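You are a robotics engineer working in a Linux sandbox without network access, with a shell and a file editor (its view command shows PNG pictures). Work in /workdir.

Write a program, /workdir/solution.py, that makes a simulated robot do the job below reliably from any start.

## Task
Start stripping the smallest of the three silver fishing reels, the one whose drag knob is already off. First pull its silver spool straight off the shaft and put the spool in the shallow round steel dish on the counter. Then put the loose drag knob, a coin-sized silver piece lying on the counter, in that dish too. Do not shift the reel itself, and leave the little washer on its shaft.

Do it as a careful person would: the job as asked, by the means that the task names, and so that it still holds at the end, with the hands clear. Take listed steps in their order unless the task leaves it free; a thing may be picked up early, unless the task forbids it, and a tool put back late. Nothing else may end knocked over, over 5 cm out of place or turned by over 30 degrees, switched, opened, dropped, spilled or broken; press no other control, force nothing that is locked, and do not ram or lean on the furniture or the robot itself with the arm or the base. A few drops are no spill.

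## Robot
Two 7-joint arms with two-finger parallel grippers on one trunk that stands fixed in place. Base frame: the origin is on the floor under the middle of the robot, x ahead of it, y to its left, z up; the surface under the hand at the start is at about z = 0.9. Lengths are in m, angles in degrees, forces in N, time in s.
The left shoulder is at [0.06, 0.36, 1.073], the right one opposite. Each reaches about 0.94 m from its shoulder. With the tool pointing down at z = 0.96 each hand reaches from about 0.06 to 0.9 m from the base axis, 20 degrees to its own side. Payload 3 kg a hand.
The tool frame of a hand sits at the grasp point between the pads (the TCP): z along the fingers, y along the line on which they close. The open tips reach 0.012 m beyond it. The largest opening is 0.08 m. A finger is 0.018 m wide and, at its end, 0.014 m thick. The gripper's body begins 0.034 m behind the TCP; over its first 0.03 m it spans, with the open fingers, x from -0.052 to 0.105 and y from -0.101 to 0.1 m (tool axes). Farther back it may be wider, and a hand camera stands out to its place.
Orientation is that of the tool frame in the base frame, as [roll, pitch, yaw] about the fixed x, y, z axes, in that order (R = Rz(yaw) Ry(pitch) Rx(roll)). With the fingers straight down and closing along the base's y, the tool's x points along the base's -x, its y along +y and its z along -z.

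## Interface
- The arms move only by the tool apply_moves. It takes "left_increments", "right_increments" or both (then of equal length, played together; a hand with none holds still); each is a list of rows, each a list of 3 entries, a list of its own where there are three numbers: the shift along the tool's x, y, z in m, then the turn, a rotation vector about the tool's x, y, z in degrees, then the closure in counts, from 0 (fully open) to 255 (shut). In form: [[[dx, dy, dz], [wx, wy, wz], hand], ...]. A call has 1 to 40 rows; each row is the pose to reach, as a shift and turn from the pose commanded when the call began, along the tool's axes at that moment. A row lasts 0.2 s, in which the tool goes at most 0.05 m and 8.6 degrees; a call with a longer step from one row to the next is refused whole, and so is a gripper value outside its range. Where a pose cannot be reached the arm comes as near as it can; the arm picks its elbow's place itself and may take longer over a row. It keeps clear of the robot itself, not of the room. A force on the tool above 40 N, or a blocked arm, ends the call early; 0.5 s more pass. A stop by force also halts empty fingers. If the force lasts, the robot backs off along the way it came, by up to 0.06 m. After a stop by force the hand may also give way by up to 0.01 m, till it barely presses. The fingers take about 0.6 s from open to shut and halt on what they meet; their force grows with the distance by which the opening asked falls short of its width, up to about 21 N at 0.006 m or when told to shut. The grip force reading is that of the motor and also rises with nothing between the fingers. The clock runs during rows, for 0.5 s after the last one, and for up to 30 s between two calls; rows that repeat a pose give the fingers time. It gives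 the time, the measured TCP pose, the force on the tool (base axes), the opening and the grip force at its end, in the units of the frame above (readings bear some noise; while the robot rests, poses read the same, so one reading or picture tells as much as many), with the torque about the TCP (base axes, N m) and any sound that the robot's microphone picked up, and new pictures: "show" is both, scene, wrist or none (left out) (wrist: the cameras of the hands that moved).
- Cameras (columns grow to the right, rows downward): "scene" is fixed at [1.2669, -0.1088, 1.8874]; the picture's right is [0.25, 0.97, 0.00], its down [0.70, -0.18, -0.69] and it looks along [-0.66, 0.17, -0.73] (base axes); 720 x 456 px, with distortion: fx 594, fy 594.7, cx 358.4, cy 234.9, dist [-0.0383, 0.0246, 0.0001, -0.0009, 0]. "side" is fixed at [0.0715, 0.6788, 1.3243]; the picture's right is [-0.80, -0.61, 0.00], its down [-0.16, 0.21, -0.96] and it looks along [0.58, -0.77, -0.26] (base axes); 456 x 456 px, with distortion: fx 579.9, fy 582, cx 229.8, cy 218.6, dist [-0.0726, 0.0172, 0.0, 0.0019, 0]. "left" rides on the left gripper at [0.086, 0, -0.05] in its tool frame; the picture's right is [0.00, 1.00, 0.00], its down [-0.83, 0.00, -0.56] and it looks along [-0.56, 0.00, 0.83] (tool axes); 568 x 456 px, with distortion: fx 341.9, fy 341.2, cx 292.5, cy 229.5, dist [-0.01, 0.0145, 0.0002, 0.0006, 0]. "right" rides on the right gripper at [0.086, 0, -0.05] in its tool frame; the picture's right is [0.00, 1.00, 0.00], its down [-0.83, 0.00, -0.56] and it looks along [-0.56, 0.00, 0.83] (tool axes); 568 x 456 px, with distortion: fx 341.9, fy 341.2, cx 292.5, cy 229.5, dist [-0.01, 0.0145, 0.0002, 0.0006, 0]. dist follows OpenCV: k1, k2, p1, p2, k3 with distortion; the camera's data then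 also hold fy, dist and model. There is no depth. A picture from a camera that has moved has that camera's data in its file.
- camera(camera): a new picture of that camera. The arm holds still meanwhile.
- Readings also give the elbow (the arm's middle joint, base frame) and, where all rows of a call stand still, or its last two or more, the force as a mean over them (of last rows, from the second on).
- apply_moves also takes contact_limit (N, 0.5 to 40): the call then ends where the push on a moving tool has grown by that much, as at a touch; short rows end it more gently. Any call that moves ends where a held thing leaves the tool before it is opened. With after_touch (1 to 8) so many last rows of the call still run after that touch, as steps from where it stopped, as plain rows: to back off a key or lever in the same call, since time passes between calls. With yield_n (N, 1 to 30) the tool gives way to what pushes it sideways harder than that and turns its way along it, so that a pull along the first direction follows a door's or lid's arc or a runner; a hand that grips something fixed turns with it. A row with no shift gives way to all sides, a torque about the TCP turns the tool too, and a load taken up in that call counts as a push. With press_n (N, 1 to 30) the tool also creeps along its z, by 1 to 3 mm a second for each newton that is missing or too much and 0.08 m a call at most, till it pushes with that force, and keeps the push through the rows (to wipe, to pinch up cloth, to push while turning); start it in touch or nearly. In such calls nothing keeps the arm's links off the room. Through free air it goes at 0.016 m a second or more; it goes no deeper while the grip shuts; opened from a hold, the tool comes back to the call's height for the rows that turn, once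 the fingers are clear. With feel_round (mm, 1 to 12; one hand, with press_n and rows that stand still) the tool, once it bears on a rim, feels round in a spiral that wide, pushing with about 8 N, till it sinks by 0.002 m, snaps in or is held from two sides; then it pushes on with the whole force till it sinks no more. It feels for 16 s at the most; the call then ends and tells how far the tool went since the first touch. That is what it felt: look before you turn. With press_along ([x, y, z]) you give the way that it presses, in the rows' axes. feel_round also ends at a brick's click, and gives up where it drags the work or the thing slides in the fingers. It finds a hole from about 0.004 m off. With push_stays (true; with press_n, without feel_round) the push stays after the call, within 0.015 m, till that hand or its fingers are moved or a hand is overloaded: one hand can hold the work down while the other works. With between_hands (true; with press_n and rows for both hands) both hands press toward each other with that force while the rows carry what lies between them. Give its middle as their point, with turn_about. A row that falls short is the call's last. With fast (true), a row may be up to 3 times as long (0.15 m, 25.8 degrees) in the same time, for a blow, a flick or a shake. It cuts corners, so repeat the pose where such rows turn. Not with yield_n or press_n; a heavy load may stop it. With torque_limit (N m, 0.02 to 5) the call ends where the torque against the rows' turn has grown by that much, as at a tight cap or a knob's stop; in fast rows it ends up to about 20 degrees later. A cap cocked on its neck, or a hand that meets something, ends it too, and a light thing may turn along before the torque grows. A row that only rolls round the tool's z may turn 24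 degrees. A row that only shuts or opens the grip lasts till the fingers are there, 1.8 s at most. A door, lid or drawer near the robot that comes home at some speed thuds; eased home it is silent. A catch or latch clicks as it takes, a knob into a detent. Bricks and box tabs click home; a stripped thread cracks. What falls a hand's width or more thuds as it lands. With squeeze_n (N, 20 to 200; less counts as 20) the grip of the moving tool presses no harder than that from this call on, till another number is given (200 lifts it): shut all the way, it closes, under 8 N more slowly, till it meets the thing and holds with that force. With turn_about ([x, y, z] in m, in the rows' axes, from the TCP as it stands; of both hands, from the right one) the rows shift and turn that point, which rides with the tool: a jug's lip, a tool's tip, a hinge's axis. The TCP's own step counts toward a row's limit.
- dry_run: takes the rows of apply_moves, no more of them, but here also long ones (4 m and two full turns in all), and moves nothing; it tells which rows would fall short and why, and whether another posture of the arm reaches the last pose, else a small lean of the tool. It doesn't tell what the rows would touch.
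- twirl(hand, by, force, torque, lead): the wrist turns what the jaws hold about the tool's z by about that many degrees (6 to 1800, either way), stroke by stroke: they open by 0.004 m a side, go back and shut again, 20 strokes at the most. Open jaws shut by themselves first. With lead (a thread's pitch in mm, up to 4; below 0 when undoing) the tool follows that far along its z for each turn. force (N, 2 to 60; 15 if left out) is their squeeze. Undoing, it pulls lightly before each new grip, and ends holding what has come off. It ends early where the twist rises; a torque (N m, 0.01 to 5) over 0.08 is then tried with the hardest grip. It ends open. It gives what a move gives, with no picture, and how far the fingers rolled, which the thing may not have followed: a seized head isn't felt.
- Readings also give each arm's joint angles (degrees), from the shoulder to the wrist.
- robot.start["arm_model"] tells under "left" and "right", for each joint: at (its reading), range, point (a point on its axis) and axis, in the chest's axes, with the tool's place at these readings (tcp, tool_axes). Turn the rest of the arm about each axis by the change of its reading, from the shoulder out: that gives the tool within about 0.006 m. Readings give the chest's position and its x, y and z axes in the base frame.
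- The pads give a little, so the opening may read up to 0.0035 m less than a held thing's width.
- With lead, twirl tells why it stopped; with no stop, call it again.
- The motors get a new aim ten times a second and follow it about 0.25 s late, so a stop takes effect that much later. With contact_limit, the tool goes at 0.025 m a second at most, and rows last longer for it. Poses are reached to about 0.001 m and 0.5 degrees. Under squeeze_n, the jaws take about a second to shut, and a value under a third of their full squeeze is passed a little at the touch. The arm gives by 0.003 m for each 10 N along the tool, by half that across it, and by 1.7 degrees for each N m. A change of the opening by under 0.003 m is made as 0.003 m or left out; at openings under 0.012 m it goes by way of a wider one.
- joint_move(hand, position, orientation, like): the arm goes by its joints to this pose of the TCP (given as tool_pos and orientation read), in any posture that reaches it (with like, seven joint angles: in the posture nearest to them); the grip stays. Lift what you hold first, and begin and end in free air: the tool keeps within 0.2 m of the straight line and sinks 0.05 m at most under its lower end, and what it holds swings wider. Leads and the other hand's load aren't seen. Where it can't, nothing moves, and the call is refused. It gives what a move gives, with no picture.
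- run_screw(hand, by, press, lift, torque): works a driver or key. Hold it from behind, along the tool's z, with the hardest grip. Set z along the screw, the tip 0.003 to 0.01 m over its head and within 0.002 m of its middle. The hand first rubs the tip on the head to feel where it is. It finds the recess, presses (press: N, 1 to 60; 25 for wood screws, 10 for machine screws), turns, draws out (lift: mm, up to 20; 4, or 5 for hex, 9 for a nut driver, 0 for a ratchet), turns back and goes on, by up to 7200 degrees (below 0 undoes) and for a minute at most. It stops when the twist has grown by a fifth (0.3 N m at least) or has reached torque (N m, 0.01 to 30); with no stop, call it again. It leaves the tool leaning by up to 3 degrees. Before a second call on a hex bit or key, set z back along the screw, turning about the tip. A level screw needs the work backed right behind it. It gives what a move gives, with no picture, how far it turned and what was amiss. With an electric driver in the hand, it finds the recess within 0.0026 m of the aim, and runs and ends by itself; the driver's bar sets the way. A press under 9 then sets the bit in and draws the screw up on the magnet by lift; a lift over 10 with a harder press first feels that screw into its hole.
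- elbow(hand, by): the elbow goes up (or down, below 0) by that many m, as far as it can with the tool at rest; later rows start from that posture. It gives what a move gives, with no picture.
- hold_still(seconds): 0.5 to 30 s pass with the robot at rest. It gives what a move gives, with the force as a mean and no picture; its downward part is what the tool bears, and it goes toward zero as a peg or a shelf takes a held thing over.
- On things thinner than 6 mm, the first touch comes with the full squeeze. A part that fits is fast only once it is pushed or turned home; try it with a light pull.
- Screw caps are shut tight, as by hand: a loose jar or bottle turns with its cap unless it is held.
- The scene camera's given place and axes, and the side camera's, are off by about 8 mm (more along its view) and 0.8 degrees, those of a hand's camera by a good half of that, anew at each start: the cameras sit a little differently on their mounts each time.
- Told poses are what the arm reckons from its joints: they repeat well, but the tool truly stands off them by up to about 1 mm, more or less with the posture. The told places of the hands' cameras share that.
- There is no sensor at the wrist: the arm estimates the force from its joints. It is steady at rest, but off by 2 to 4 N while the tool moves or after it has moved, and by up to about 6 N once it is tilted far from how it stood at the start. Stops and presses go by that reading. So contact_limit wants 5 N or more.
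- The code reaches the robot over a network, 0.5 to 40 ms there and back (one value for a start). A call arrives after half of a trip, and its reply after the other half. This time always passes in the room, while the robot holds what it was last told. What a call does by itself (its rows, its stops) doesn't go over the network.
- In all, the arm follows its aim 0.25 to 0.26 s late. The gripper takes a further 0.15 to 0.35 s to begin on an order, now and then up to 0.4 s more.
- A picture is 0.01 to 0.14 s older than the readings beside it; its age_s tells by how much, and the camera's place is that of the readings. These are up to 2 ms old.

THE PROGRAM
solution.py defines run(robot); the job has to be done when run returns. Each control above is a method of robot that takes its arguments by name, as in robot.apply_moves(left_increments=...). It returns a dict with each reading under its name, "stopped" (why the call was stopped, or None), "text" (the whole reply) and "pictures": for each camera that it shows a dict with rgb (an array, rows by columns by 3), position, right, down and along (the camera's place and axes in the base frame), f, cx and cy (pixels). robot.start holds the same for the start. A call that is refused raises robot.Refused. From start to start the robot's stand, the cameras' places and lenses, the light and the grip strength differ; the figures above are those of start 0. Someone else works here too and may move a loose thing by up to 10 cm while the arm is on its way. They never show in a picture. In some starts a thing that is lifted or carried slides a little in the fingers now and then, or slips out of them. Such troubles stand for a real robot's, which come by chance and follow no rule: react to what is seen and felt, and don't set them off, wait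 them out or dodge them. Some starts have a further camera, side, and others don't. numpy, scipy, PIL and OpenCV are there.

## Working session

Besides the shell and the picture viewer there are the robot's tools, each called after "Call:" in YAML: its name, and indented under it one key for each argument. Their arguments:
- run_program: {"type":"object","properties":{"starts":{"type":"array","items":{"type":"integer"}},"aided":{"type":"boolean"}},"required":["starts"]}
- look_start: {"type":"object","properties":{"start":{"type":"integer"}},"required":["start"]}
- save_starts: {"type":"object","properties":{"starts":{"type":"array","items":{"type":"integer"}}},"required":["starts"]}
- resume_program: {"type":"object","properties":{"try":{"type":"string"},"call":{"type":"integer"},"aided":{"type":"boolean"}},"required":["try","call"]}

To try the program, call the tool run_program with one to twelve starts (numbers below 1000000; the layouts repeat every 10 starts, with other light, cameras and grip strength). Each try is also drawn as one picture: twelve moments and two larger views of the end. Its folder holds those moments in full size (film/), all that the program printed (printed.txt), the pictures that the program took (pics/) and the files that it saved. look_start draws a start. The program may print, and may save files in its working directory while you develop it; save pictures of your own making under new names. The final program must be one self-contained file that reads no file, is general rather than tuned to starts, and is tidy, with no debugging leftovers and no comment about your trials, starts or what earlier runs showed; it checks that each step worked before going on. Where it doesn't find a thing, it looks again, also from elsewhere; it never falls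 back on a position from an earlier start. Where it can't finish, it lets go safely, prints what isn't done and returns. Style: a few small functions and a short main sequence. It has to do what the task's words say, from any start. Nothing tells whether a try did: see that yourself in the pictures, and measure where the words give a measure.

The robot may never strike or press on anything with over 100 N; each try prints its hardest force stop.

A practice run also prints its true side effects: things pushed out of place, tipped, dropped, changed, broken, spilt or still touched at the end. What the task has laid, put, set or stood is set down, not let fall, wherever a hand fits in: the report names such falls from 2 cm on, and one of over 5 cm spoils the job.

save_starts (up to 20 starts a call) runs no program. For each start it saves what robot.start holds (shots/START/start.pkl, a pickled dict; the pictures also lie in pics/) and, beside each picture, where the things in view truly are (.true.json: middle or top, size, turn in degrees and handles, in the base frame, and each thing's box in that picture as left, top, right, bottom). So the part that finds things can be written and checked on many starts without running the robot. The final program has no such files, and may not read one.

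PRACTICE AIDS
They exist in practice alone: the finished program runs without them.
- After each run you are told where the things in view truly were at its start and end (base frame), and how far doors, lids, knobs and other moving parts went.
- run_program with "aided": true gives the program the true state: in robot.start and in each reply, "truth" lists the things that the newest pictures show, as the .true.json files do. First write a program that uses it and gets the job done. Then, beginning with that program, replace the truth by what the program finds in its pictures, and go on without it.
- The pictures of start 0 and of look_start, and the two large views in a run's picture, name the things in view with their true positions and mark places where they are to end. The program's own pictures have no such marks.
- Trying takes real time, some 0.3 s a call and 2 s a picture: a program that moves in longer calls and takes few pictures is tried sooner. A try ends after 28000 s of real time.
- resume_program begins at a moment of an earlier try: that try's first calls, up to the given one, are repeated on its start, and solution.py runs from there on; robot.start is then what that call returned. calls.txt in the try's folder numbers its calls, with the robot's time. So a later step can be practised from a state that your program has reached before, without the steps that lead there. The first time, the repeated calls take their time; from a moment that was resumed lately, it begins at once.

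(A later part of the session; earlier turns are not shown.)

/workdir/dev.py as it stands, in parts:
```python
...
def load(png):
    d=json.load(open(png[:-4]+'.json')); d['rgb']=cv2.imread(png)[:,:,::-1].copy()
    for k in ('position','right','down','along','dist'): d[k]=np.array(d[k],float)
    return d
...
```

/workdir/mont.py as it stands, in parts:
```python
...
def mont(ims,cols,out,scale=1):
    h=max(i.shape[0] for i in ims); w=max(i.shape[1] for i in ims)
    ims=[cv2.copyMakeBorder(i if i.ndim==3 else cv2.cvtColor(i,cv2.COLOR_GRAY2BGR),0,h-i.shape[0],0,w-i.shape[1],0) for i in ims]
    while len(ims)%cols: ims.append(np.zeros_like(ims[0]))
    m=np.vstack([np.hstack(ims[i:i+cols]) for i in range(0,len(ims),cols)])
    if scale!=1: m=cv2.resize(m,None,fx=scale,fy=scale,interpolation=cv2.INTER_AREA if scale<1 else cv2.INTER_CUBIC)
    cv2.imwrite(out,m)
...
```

```bash
cd /workdir && cat vis.py && cat dev.py && cat coll.py && cat t3.py && cat mont.py && cat summ.py; ls runs runs/007_start1 shots/0
```

```text
import numpy as np, cv2
from scipy.spatial.transform import Rotation as Rot
def unit(v):
    v=np.asarray(v,float); return v/np.linalg.norm(v,axis=-1,keepdims=True)
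EYE=np.array([0.086,0,-0.05]); 
EYE_AXES=np.column_stack([[0,1,0],[-0.8266,0,-0.5628],[-0.5628,0,0.8266]])
class View:
    def __init__(s,pic,mount=np.zeros(6)):
        s.pic=pic
        told=Rot.from_matrix(np.column_stack([pic['right'],pic['down'],pic['along']])).as_matrix()
        s.tool_axes=told@EYE_AXES.T; s.tool=pic['position']-s.tool_axes@EYE
        s.origin=pic['position']+told@mount[:3]; s.axes=told@Rot.from_rotvec(mount[3:]).as_matrix()
        s.rgb=pic['rgb']; s.grey=cv2.cvtColor(s.rgb,cv2.COLOR_RGB2GRAY).astype(np.float32)
    def lens(s,q):
        p=s.pic; k1,k2,p1,p2,k3=p['dist']
        z=np.maximum(q[...,2],1e-3); x=np.clip(q[...,0]/z,-2,2); y=np.clip(q[...,1]/z,-2,2); r=x*x+y*y; g=1+r*(k1+r*(k2+r*k3))
        return np.stack([p['f']*(x*g+2*p1*x*y+p2*(r+2*x*x))+p['cx'],p['fy']*(y*g+p1*(r+2*y*y)+2*p2*x*y)+p['cy']],-1)
    def project(s,P): return s.lens((P-s.origin)@s.axes)
    def grad(s,sig):
        g=cv2.GaussianBlur(np.log(s.grey+20),(0,0),sig)
        return np.dstack([cv2.Sobel(g,cv2.CV_32F,1,0),cv2.Sobel(g,cv2.CV_32F,0,1)])/8
def sample(im,uv):
    sh=uv.shape[:-1]; f=uv.reshape(-1,2).astype(np.float32); n=len(f); f=np.vstack([f,np.zeros((-n%1000,2),np.float32)]).reshape(-1,1000,2)
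    o=cv2.remap(im,f,None,cv2.INTER_LINEAR); return o.reshape(-1,*im.shape[2:])[:n].reshape(sh+im.shape[2:])
def search(score,x,span,levels=6,n=5,shrink=0.5):
    x=np.array(x,float); span=np.array(span,float)
    g=np.stack(np.meshgrid(*[np.linspace(-1,1,n)]*len(x)),-1).reshape(-1,len(x))
    for _ in range(levels):
        c=x+g*span; v=score(c); x=c[v.argmax()]; span=span*shrink
    return x,v.max()
def pad_edges(gap,G):
    t=np.linspace(0.12,0.88,10)[:,None]; P=[];N=[]
    for s in (1,-1):
        y1=s*(gap/2+G[1]); y2=s*(gap/2+G[2])
        for a,b in (((G[0],y1,0.011),(G[0],y1,-0.004)),((0.008,y2,G[3]),(-0.008,y2,G[3]))):
            a=np.array(a);b=np.array(b); P.append(a+(b-a)*t); N.append(np.tile((b-a)*s,(len(t),1)))
    return np.vstack(P),unit(np.vstack(N))
G0=[0.0088,0.0090,0.0084,-0.0042]
def calib(views,gaps,G=G0):
    def scorer(sig):
        D=[]
        for v,gap in zip(views,gaps):
            P,T=pad_edges(gap,G); q=(P-EYE)@EYE_AXES; t=unit(v.lens(q+T@EYE_AXES*1e-4)-v.lens(q))
            D.append((v,q,np.c_[t[:,1],-t[:,0]],v.grad(sig)))
        def f(c):
            tot=0
            for v,q,n,g in D:
                Q=q[None]-c[:,None,:3]; 
                if c.shape[1]>3: Q=Q+c[:,None,3:4]*np.stack([Q[...,1],-Q[...,0],0*Q[...,0]],-1)
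                r=(sample(g,v.lens(Q))*n).sum(-1); tot=tot+(np.sign(r)*np.sqrt(abs(r))).mean(1)
            return tot/len(D)
        return f
    x,_=search(scorer(2.0),[0,0,0],[0.015,0.015,0.024],levels=1,n=35)
    x,s=search(scorer(1.0),[*x,0],[0.001,0.001,0.001,0.015],levels=8,shrink=0.6)
    return np.r_[x[:3],0,0,x[3]],s
import numpy as np, cv2, json, glob, pickle, os
from scipy.spatial.transform import Rotation as Rot
from scipy.optimize import least_squares
from mont import mont
def unit(v):
    v=np.asarray(v,float); return v/np.linalg.norm(v)
def load(png):
    d=json.load(open(png[:-4]+'.json')); d['rgb']=cv2.imread(png)[:,:,::-1].copy()
    for k in ('position','right','down','along','dist'): d[k]=np.array(d[k],float)
    return d
def KK(p): return np.array([[p['f'],0,p['cx']],[0,p['fy'],p['cy']],[0,0,1.]])
def RR(p):
    R=np.column_stack([p['right'],p['down'],p['along']]); u,_,vt=np.linalg.svd(R); return u@vt
def cam(p,x=np.zeros(6)):
    R=RR(p); return p['position']+R@x[:3], R@Rot.from_rotvec(x[3:]).as_matrix()
def proj(p,P,x=np.zeros(6)):
    o,R=cam(p,x); Q=(np.atleast_2d(P)-o)@R
    return cv2.projectPoints(Q,np.zeros(3),np.zeros(3),KK(p),p['dist'])[0][:,0]
def norm_pts(p,uv): return cv2.undistortPoints(np.asarray(uv,float).reshape(-1,1,2),KK(p),p['dist'])[:,0]
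def rays(p,uv,x=np.zeros(6)):
    o,R=cam(p,x); n=norm_pts(p,uv); d=np.c_[n,np.ones(len(n))]@R.T
    return o,d/np.linalg.norm(d,axis=1)[:,None]
def tri(obs,x=np.zeros(6)):
    A=np.zeros((3,3));b=np.zeros(3)
    for p,uv in obs:
        o,d=rays(p,[uv],x); M=np.eye(3)-np.outer(d[0],d[0]); A+=M;b+=M@o
    P=np.linalg.solve(A,b); return P,[float(np.linalg.norm(proj(p,P,x)[0]-uv)) for p,uv in obs]
def handeye(pics,verbose=True):
    sift=cv2.SIFT_create(contrastThreshold=0.02); F=[]
    for p in pics:
        g=cv2.cvtColor(p['rgb'],cv2.COLOR_RGB2GRAY); g=cv2.resize(g,None,fx=2,fy=2,interpolation=cv2.INTER_CUBIC)
        k,d=sift.detectAndCompute(g,None); F.append((np.array([q.pt for q in k])/2-0.25-0.125,d))
    M=[]
    for i in range(len(pics)):
        for j in range(i):
            if np.linalg.norm(pics[i]['position']-pics[j]['position'])<0.03: continue
            m=[a for a,b in cv2.BFMatcher().knnMatch(F[i][1],F[j][1],k=2) if a.distance<0.75*b.distance]
            if len(m)<10: continue
            a=F[i][0][[q.queryIdx for q in m]]; b=F[j][0][[q.trainIdx for q in m]]
            ok=np.linalg.norm(a-b,axis=1)>3
            if ok.sum()>5: M.append((i,j,a[ok],b[ok]))
    def res(x):
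        r=[]
        for i,j,a,b in M:
            o1,d1=rays(pics[i],a,x);o2,d2=rays(pics[j],b,x); t=unit(o2-o1)
            n1=np.cross(t,d1);n2=np.cross(t,d2)
            r.append(340*(n1*d2).sum(1)/np.sqrt((n1**2).sum(1)+(n2**2).sum(1)))
        return np.concatenate(r)
    x=np.zeros(6)
    for s in (5,2,1,0.5): x=least_squares(res,x,loss='cauchy',f_scale=s,x_scale=0.01).x
    r=res(x)
    if verbose: print('n',len(r),'inl',(abs(r)<1).sum(),'med',np.median(abs(r)),'t mm',(x[:3]*1e3).round(2),'rot deg',np.degrees(x[3:]).round(2))
    return x
from dev import *
S0=pickle.load(open('shots/0/start.pkl','rb'))
def frame(z,xhint):
    z=unit(z); x=unit(np.asarray(xhint,float)-np.dot(xhint,z)*z)
    return np.column_stack([x,np.cross(z,x),z])
def fk(h,q,all_=False):
    m=S0['arm_model'][h]; R=np.eye(3); t=np.zeros(3); pts=[]
    for i in range(7):
        p=np.array(m['point'][i]); r=Rot.from_rotvec(np.array(m['axis'][i])*np.radians(q[i]-m['at'][i])).as_matrix()
        pts.append(R@p+t+[0,0,1.073])
        t=R@(p-r@p)+t; R=R@r
    out=R@np.array(m['tcp'])+t+[0,0,1.073],R@np.array(m['tool_axes']).T
    return (out+(pts,)) if all_ else out
def ik(h,p,R,q0=None):
    m=S0['arm_model'][h]; rg=np.array(m['range']); q0=np.array(m['at'] if q0 is None else q0,float)
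    def res(q):
        P,Q=fk(h,q); return np.r_[(P-p)*1000,Rot.from_matrix(R.T@Q).as_rotvec(degrees=True)*3,(q-q0)*0.002]
    s=least_squares(res,np.clip(q0,rg[:,0]+3,rg[:,1]-3),bounds=(rg[:,0]+2,rg[:,1]-2))
    return s.x,np.linalg.norm(s.fun[:6])
c=np.array([0.672,0.0804,0.962]); a=unit([-0.05,0.64,0.768]); v=np.array([0.17,0.76,-0.625]); v=unit(v-(v@a)*a); u=np.cross(a,v)
B=np.column_stack([u,v,a])
def boxpts(lo,hi,d=0.005):
    g=[np.linspace(l,h,max(2,int((h-l)/d)+1)) for l,h in zip(lo,hi)]
    P=np.stack(np.meshgrid(*g),-1).reshape(-1,3)
    return P[(np.isclose(P,lo)|np.isclose(P,hi)).any(1)]
def hand_boxes(g):
    f=[]
    for s in (1,-1):
        for lo,hi in (((-.009,g/2,-.009),(.009,g/2+.014,.012)),((-.0105,g/2+.004,-.022),(.0105,g/2+.021,-.009)),((-.0105,g/2,-.034),(.0105,g/2+.026,-.022))):
            lo=np.array(lo);hi=np.array(hi)
            if s<0: lo[1],hi[1]=-hi[1],-lo[1]
            f.append((lo,hi))
    b=[((-.022,-.102,-.06),(.022,.102,-.034)),((-.032,-.102,-.104),(.032,.102,-.05)),((-.052,-.018,-.07),(-.02,.018,-.034)),((.068,-.018,-.08),(.106,.018,-.034)),((.03,-.006,-.11),(.075,.006,-.06)),((-.045,-.045,-.26),(.045,.045,-.1))]
    return f,[(np.array(l),np.array(h)) for l,h in b]
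def pts_of(boxes): return np.vstack([boxpts(l,h,0.008) for l,h in boxes])
def dist(P,boxes,p,R):
    Q=(P-p)@R; best=1
    for lo,hi in boxes:
        e=np.maximum(lo-Q,Q-hi); d=np.linalg.norm(np.maximum(e,0),axis=1)+np.minimum(e.max(1),0); best=min(best,d.min())
    return best
t=np.linspace(0,2*np.pi,30)
def ring(r,aa): return np.c_[r*np.cos(t),r*np.sin(t),aa+0*t]
spool=np.vstack([ring(22,19),ring(22,14)]+[ring(22.5,z) for z in (0,-8,-16,-24,-32)])
bt=np.radians(np.linspace(125,277,30)); 
rest=np.vstack([boxpts((-14,-12,-68),(22,12,-33),5),boxpts((0,-18,-55),(10,0,-44),5),boxpts((-2,-34,-35),(11,-22,6),4),boxpts((-14,22,-35),(0,36,6),4),boxpts((-27,28,0),(-8,45,9),4),np.c_[43*np.cos(bt),38*np.sin(bt),3+0*bt],
  np.linspace((5,20,-50),(-2,42,-15),10),np.linspace((-2,42,-15),(-2,80,-15),10)])
foot=boxpts((67,-5,-56),(73,5,-5),4)
W=lambda P:c+P*1e-3@B.T
from dev import load,glob,pickle,mont,os
from vis import *
np.set_printoptions(precision=2,suppress=True,linewidth=150)
def views(run,h,keys):
    m,s=calib([View(load(f'runs/{run}/pics/000_{h}.png'))],[0.0799])
    return [View(load(f'runs/{run}/pics/{k}_{h}.png'),m) for k in keys]
c=np.array([0.672,0.0805,0.962]); a=unit([-0.05,0.64,0.768]); v=np.array([0.17,0.76,-0.625]); v=unit(v-(v@a)*a); u=np.cross(a,v)
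V5=views('005_start3','left',['035','037','039','041','044'])
V2=views('002_start0','left',['003','006','008','010','013','015'])
print(sorted(os.listdir('runs/004_start0/pics'))[8:20:2])
V4=views('004_start0','right',[os.path.basename(f)[:3] for f in sorted(glob.glob('runs/004_start0/pics/*right.png'))[1:3]])
def evid(V,c,e1,e2,e3,rs,hs,sig=0.7):
    t=np.linspace(0,2*np.pi,72,endpoint=False); rad=np.cos(t)[:,None]*e1+np.sin(t)[:,None]*e2; tan=np.cross(e3,rad)
    P=c+rs[None,:,None,None]*rad+hs[:,None,None,None]*e3; out=[];sg=[];dk=[]
    for w in V:
        uv=w.project(P); T=unit(w.project(P+1e-4*tan)-uv); n=np.stack([-T[...,1],T[...,0]],-1)*np.sign((c-w.origin)@e3)*-1
        g=sample(w.grad(sig),uv); r=(g*n).sum(-1); tt=(g*T).sum(-1)
        out.append(((r*r-tt*tt)/(r*r+tt*tt+0.05**2)).mean(-1)); sg.append((r/np.sqrt(r*r+tt*tt+0.05**2)).mean(-1))
        L=np.log(w.grey+20); dk.append(sample(cv2.GaussianBlur(L,(0,0),2)-cv2.GaussianBlur(L,(0,0),0.6),uv).mean(-1))
    return np.mean(out,0),np.mean(sg,0),np.mean(dk,0)
def plot(E,rs,hs,S=8):
    ims=[]
    for e in E:
        e=e/abs(e).max(); im=np.dstack([np.clip(-e,0,1),abs(e)**3,np.clip(e,0,1)])[::-1]*255
        im=cv2.resize(im.astype(np.uint8),None,fx=S/2,fy=S/2,interpolation=cv2.INTER_NEAREST)
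        for i,r in enumerate(rs):
            if abs(r*1e3/5-round(r*1e3/5))<1e-3: cv2.putText(im,'%d'%round(r*1e3),(int(i*S/2),12),0,0.4,(255,255,255)); cv2.line(im,(int(i*S/2)+2,14),(int(i*S/2)+2,im.shape[0]),(70,70,70))
        for i,h in enumerate(hs[::-1]):
            if abs(h*1e3/5-round(h*1e3/5))<1e-3: cv2.putText(im,'%d'%round(h*1e3),(0,int(i*S/2)),0,0.4,(255,255,255)); cv2.line(im,(0,int(i*S/2)+2),(im.shape[1],int(i*S/2)+2),(70,70,70))
        ims.append(im)
    return ims
if __name__=='__main__':
    rs=np.arange(2,26,0.2)*1e-3; hs=np.arange(5,25,0.2)*1e-3
    ims=plot(evid(V5+V2[:5],c,u,v,a,rs,hs),rs,hs)
    X,Y,Z=np.eye(3)
    rs=np.arange(42,66,0.2)*1e-3; hs=np.arange(-2,28,0.25)*1e-3
    ims+=plot(evid(views('005_start3','left',['013','015','017','020','022']),np.array([.423,-.1,.9]),X,Y,Z,rs,hs),rs,hs)
    rs=np.arange(5,20,0.125)*1e-3; hs=np.arange(-2,10,0.2)*1e-3
    ims+=plot(evid(views('005_start3','left',['027','029','031','035','037'])+views('002_start0','left',['013','015','017','019'])+V4[:1],np.array([.707,-.015,.9]),X,Y,Z,rs,hs),rs,hs)
    mont(ims,3,'v/a.png')
    # bail
    for ang in range(110,290,15):
        d=np.cos(np.radians(ang))*u+np.sin(np.radians(ang))*v
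        R,H=np.meshgrid(np.arange(25,50,.25)*1e-3,np.arange(-10,20,.25)*1e-3); P=c+R[...,None]*d+H[...,None]*a; s=0
        for w in V5+V2+V4[:1]:
            f=w.rgb.astype(np.float32); s=s+sample(cv2.GaussianBlur(np.clip(f[...,0]-f[...,2],0,60),(0,0),1.2),w.project(P))
        i=np.unravel_index(s.argmax(),s.shape); print(ang,R[i]*1e3,round(H[i]*1e3,1),int(s.max()))
import cv2,numpy as np,sys
def mont(ims,cols,out,scale=1):
    h=max(i.shape[0] for i in ims); w=max(i.shape[1] for i in ims)
    ims=[cv2.copyMakeBorder(i if i.ndim==3 else cv2.cvtColor(i,cv2.COLOR_GRAY2BGR),0,h-i.shape[0],0,w-i.shape[1],0) for i in ims]
    while len(ims)%cols: ims.append(np.zeros_like(ims[0]))
    m=np.vstack([np.hstack(ims[i:i+cols]) for i in range(0,len(ims),cols)])
    if scale!=1: m=cv2.resize(m,None,fx=scale,fy=scale,interpolation=cv2.INTER_AREA if scale<1 else cv2.INTER_CUBIC)
    cv2.imwrite(out,m)
if __name__=='__main__':
    mont([cv2.imread(f) for f in sys.argv[4:]],int(sys.argv[2]),sys.argv[1],float(sys.argv[3]))
import json,glob,pickle,sys
for s in map(int,sys.argv[1:]):
    d=pickle.load(open(f'shots/{s}/start.pkl','rb'))
    th={}
    for f in glob.glob(f'shots/{s}/pics/*.true.json'):
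        for t in json.load(open(f))['things']: th[t['name']]=t
    print('==',s,list(d['pictures']),d['left_tool_pos'],d['right_tool_pos'],d['left_orientation'],d['right_orientation'],d['pictures']['scene']['position'],d['chest position'])
    for n in sorted(th):
        t=th[n]
        if 'size' in t and ('small' in n or 'dish' in n or 'spool' in n or 'reel' not in n): print('   ',n,t['centre'],t['size'],t['yaw'],t['tilt'],t['foot_top_z'])
        elif 'small' in n: print('   ',t)
runs:
002_start0
003_start0
004_start0
005_start3
006_start3
007_start1
007_start2

runs/007_start1:
calls.txt
film
film.png
log.pkl
pics
printed.txt
solution.py

shots/0:
pics
start.pkl
```

View /workdir/runs/007_start1/film.png

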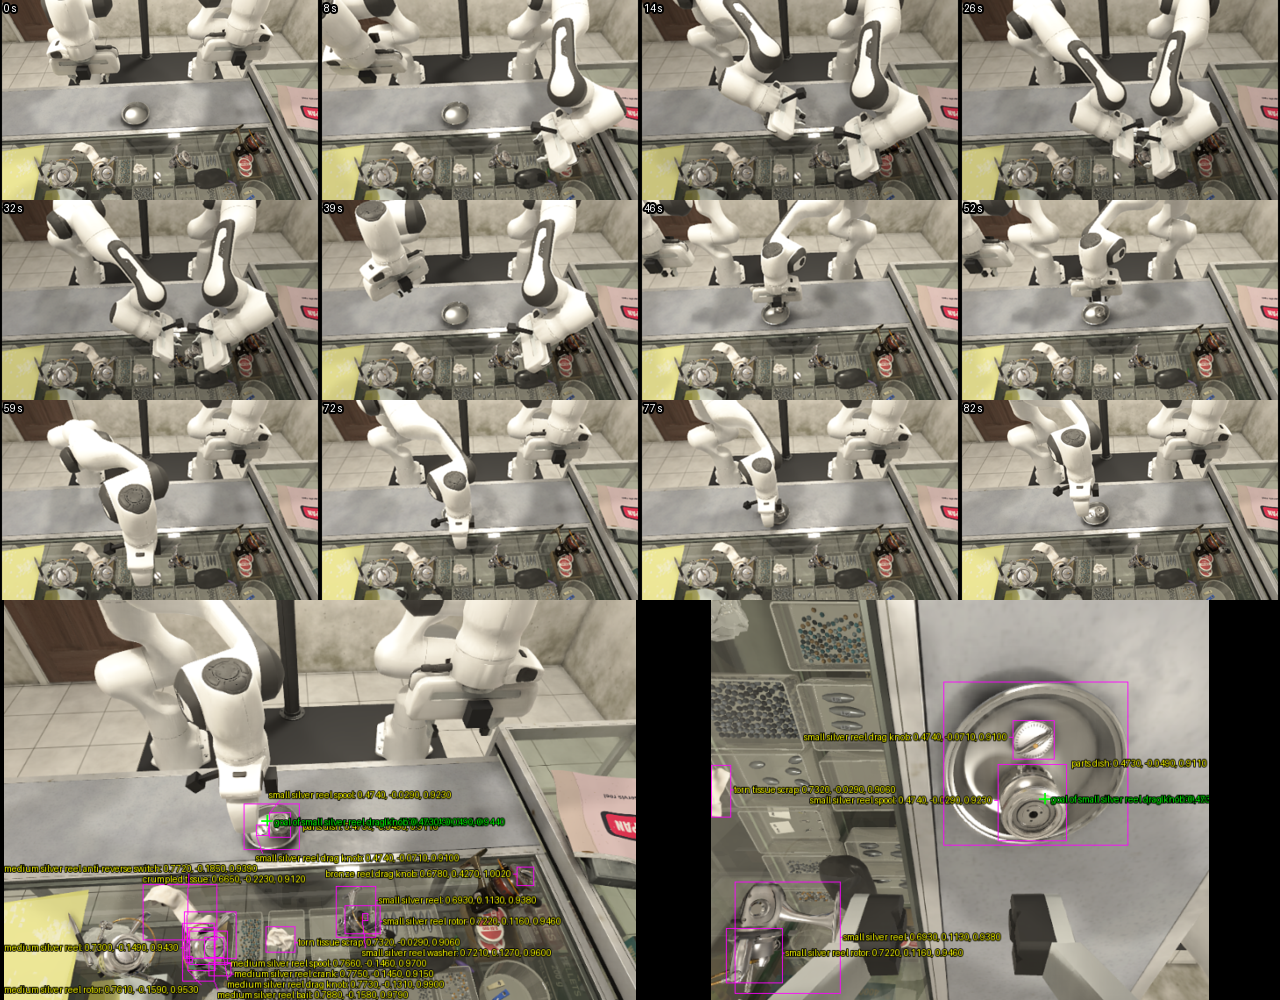

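View /workdir/start0/pics/000_scene.png

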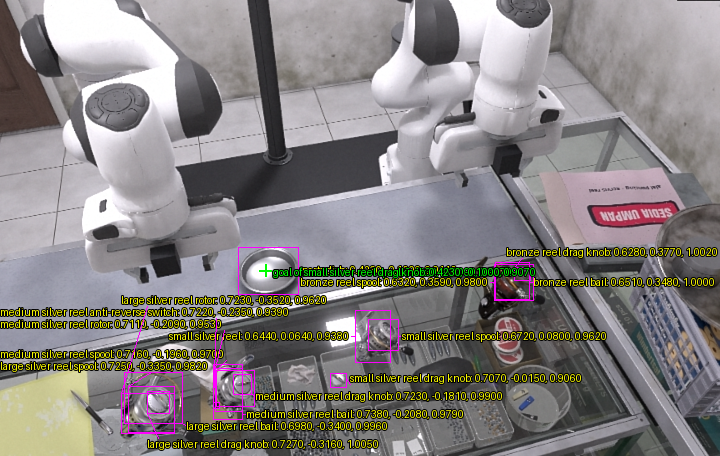

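```bash
cd /workdir && cat runs/007_start2/printed.txt; python3 - <<'E'
import pickle,cv2
from mont import mont
L=pickle.load(open('runs/007_start1/log.pkl','rb'))
ims=[]
for i,e in enumerate(L):
    im=e['pic']['rgb'][:,:,::-1].copy(); cv2.putText(im,f"{i} {e['hand']} {e['tag']}",(5,25),0,0.8,(0,255,255),2); ims.append(im)
print(len(ims))
mont(ims[:12],4,'v/a.png',0.8); mont(ims[12:24],4,'v/b.png',0.8); mont(ims[24:],4,'v/c.png',0.8)
E
```

```text
foot 20.7 [0.6512, 0.073, 0.9457] F [-0.3, 1.8, 1.1] gap 0.002 31.2
narrow 25.3 [0.72, 0.0966, 0.9818] F [-0.7, 3.0, -1.6] gap 0.049 0.0
deep 26.9 [0.7206, 0.0926, 0.9759] F [0.0, 0.8, 0.6] gap 0.049 0.1
spool 28.5 [0.7205, 0.0914, 0.9761] F [-0.3, 1.4, -0.8] gap 0.042 30.7
pulled 32.9 [0.7176, 0.1238, 1.0141] F [0.3, 0.5, -1.4] gap 0.042 31.1
carry 44.1 [0.5808, 0.1418, 1.0022] F [0.9, -0.5, -2.7] gap 0.042 31.0
hover 46.8 [0.4729, -0.0804, 0.9762] F [0.4, -1.0, -2.6] gap 0.042 30.1
STOP stopped in row 5 (left hand): the force on the tool changed by as much as was asked; the commanded pose now li
down 49.8 [0.474, -0.0809, 0.9429] F [0.2, 0.2, -1.3] gap 0.042 30.4
spool [0.473, -0.08, 0.923] 1
knob 69.6 [0.758, -0.0151, 0.9123] F [0.8, 2.3, 6.3] gap 0.026 31.1
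lift 71.2 [0.7569, -0.0146, 0.9466] F [0.3, 0.5, 0.0] gap 0.026 30.7
way 73.1 [0.5922, -0.0712, 0.9551] F [0.7, 1.3, -1.0] gap 0.0248 30.9
STOP stopped in row 4 (right hand): the held thing left the tool; the commanded pose is now the measured one
hover 74.3 [0.5205, -0.1009, 0.9599] F [0.0, 0.2, 0.3] gap 0.0 21.5
STOP stopped in row 5 (right hand): the force on the tool changed by as much as was asked; the commanded pose now l
down 78.0 [0.4721, -0.1217, 0.9161] F [0.4, 1.1, 1.8] gap 0.0 21.4
    done spool -> [0.468, -0.081, 0.923] 177.0 0
    done dish -> [0.465, -0.101, 0.911] -93.0 0
{'reel': ([0.694, 0.063, 0.938], -104.0, 40), 'spool': ([0.468, -0.081, 0.923], 177.0, 0), 'knob': ([0.545, -0.087, 0.906], -130.0, 0), 'dish': ([0.465, -0.101, 0.911], -93.0, 0), 'washer': ([0.721, 0.077, 0.96], -104.0, 40)}
35
```

View /workdir/v/a.png

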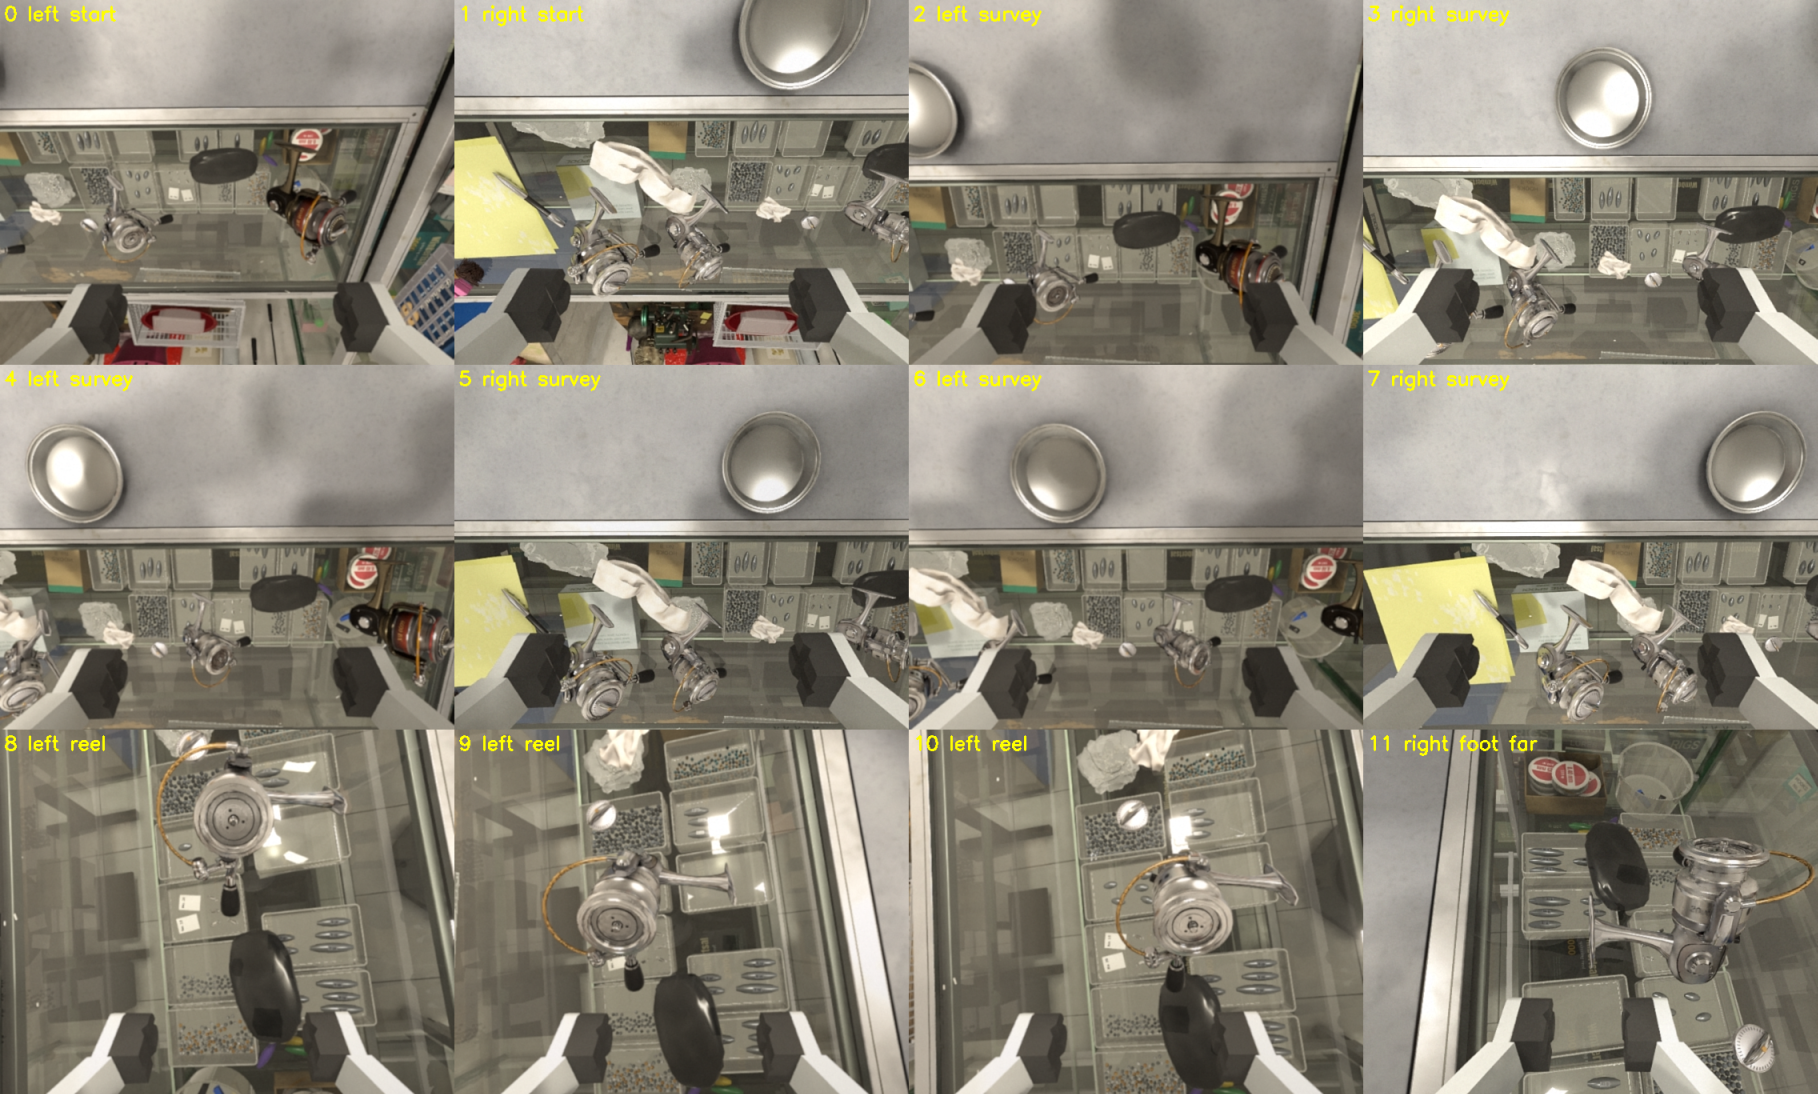

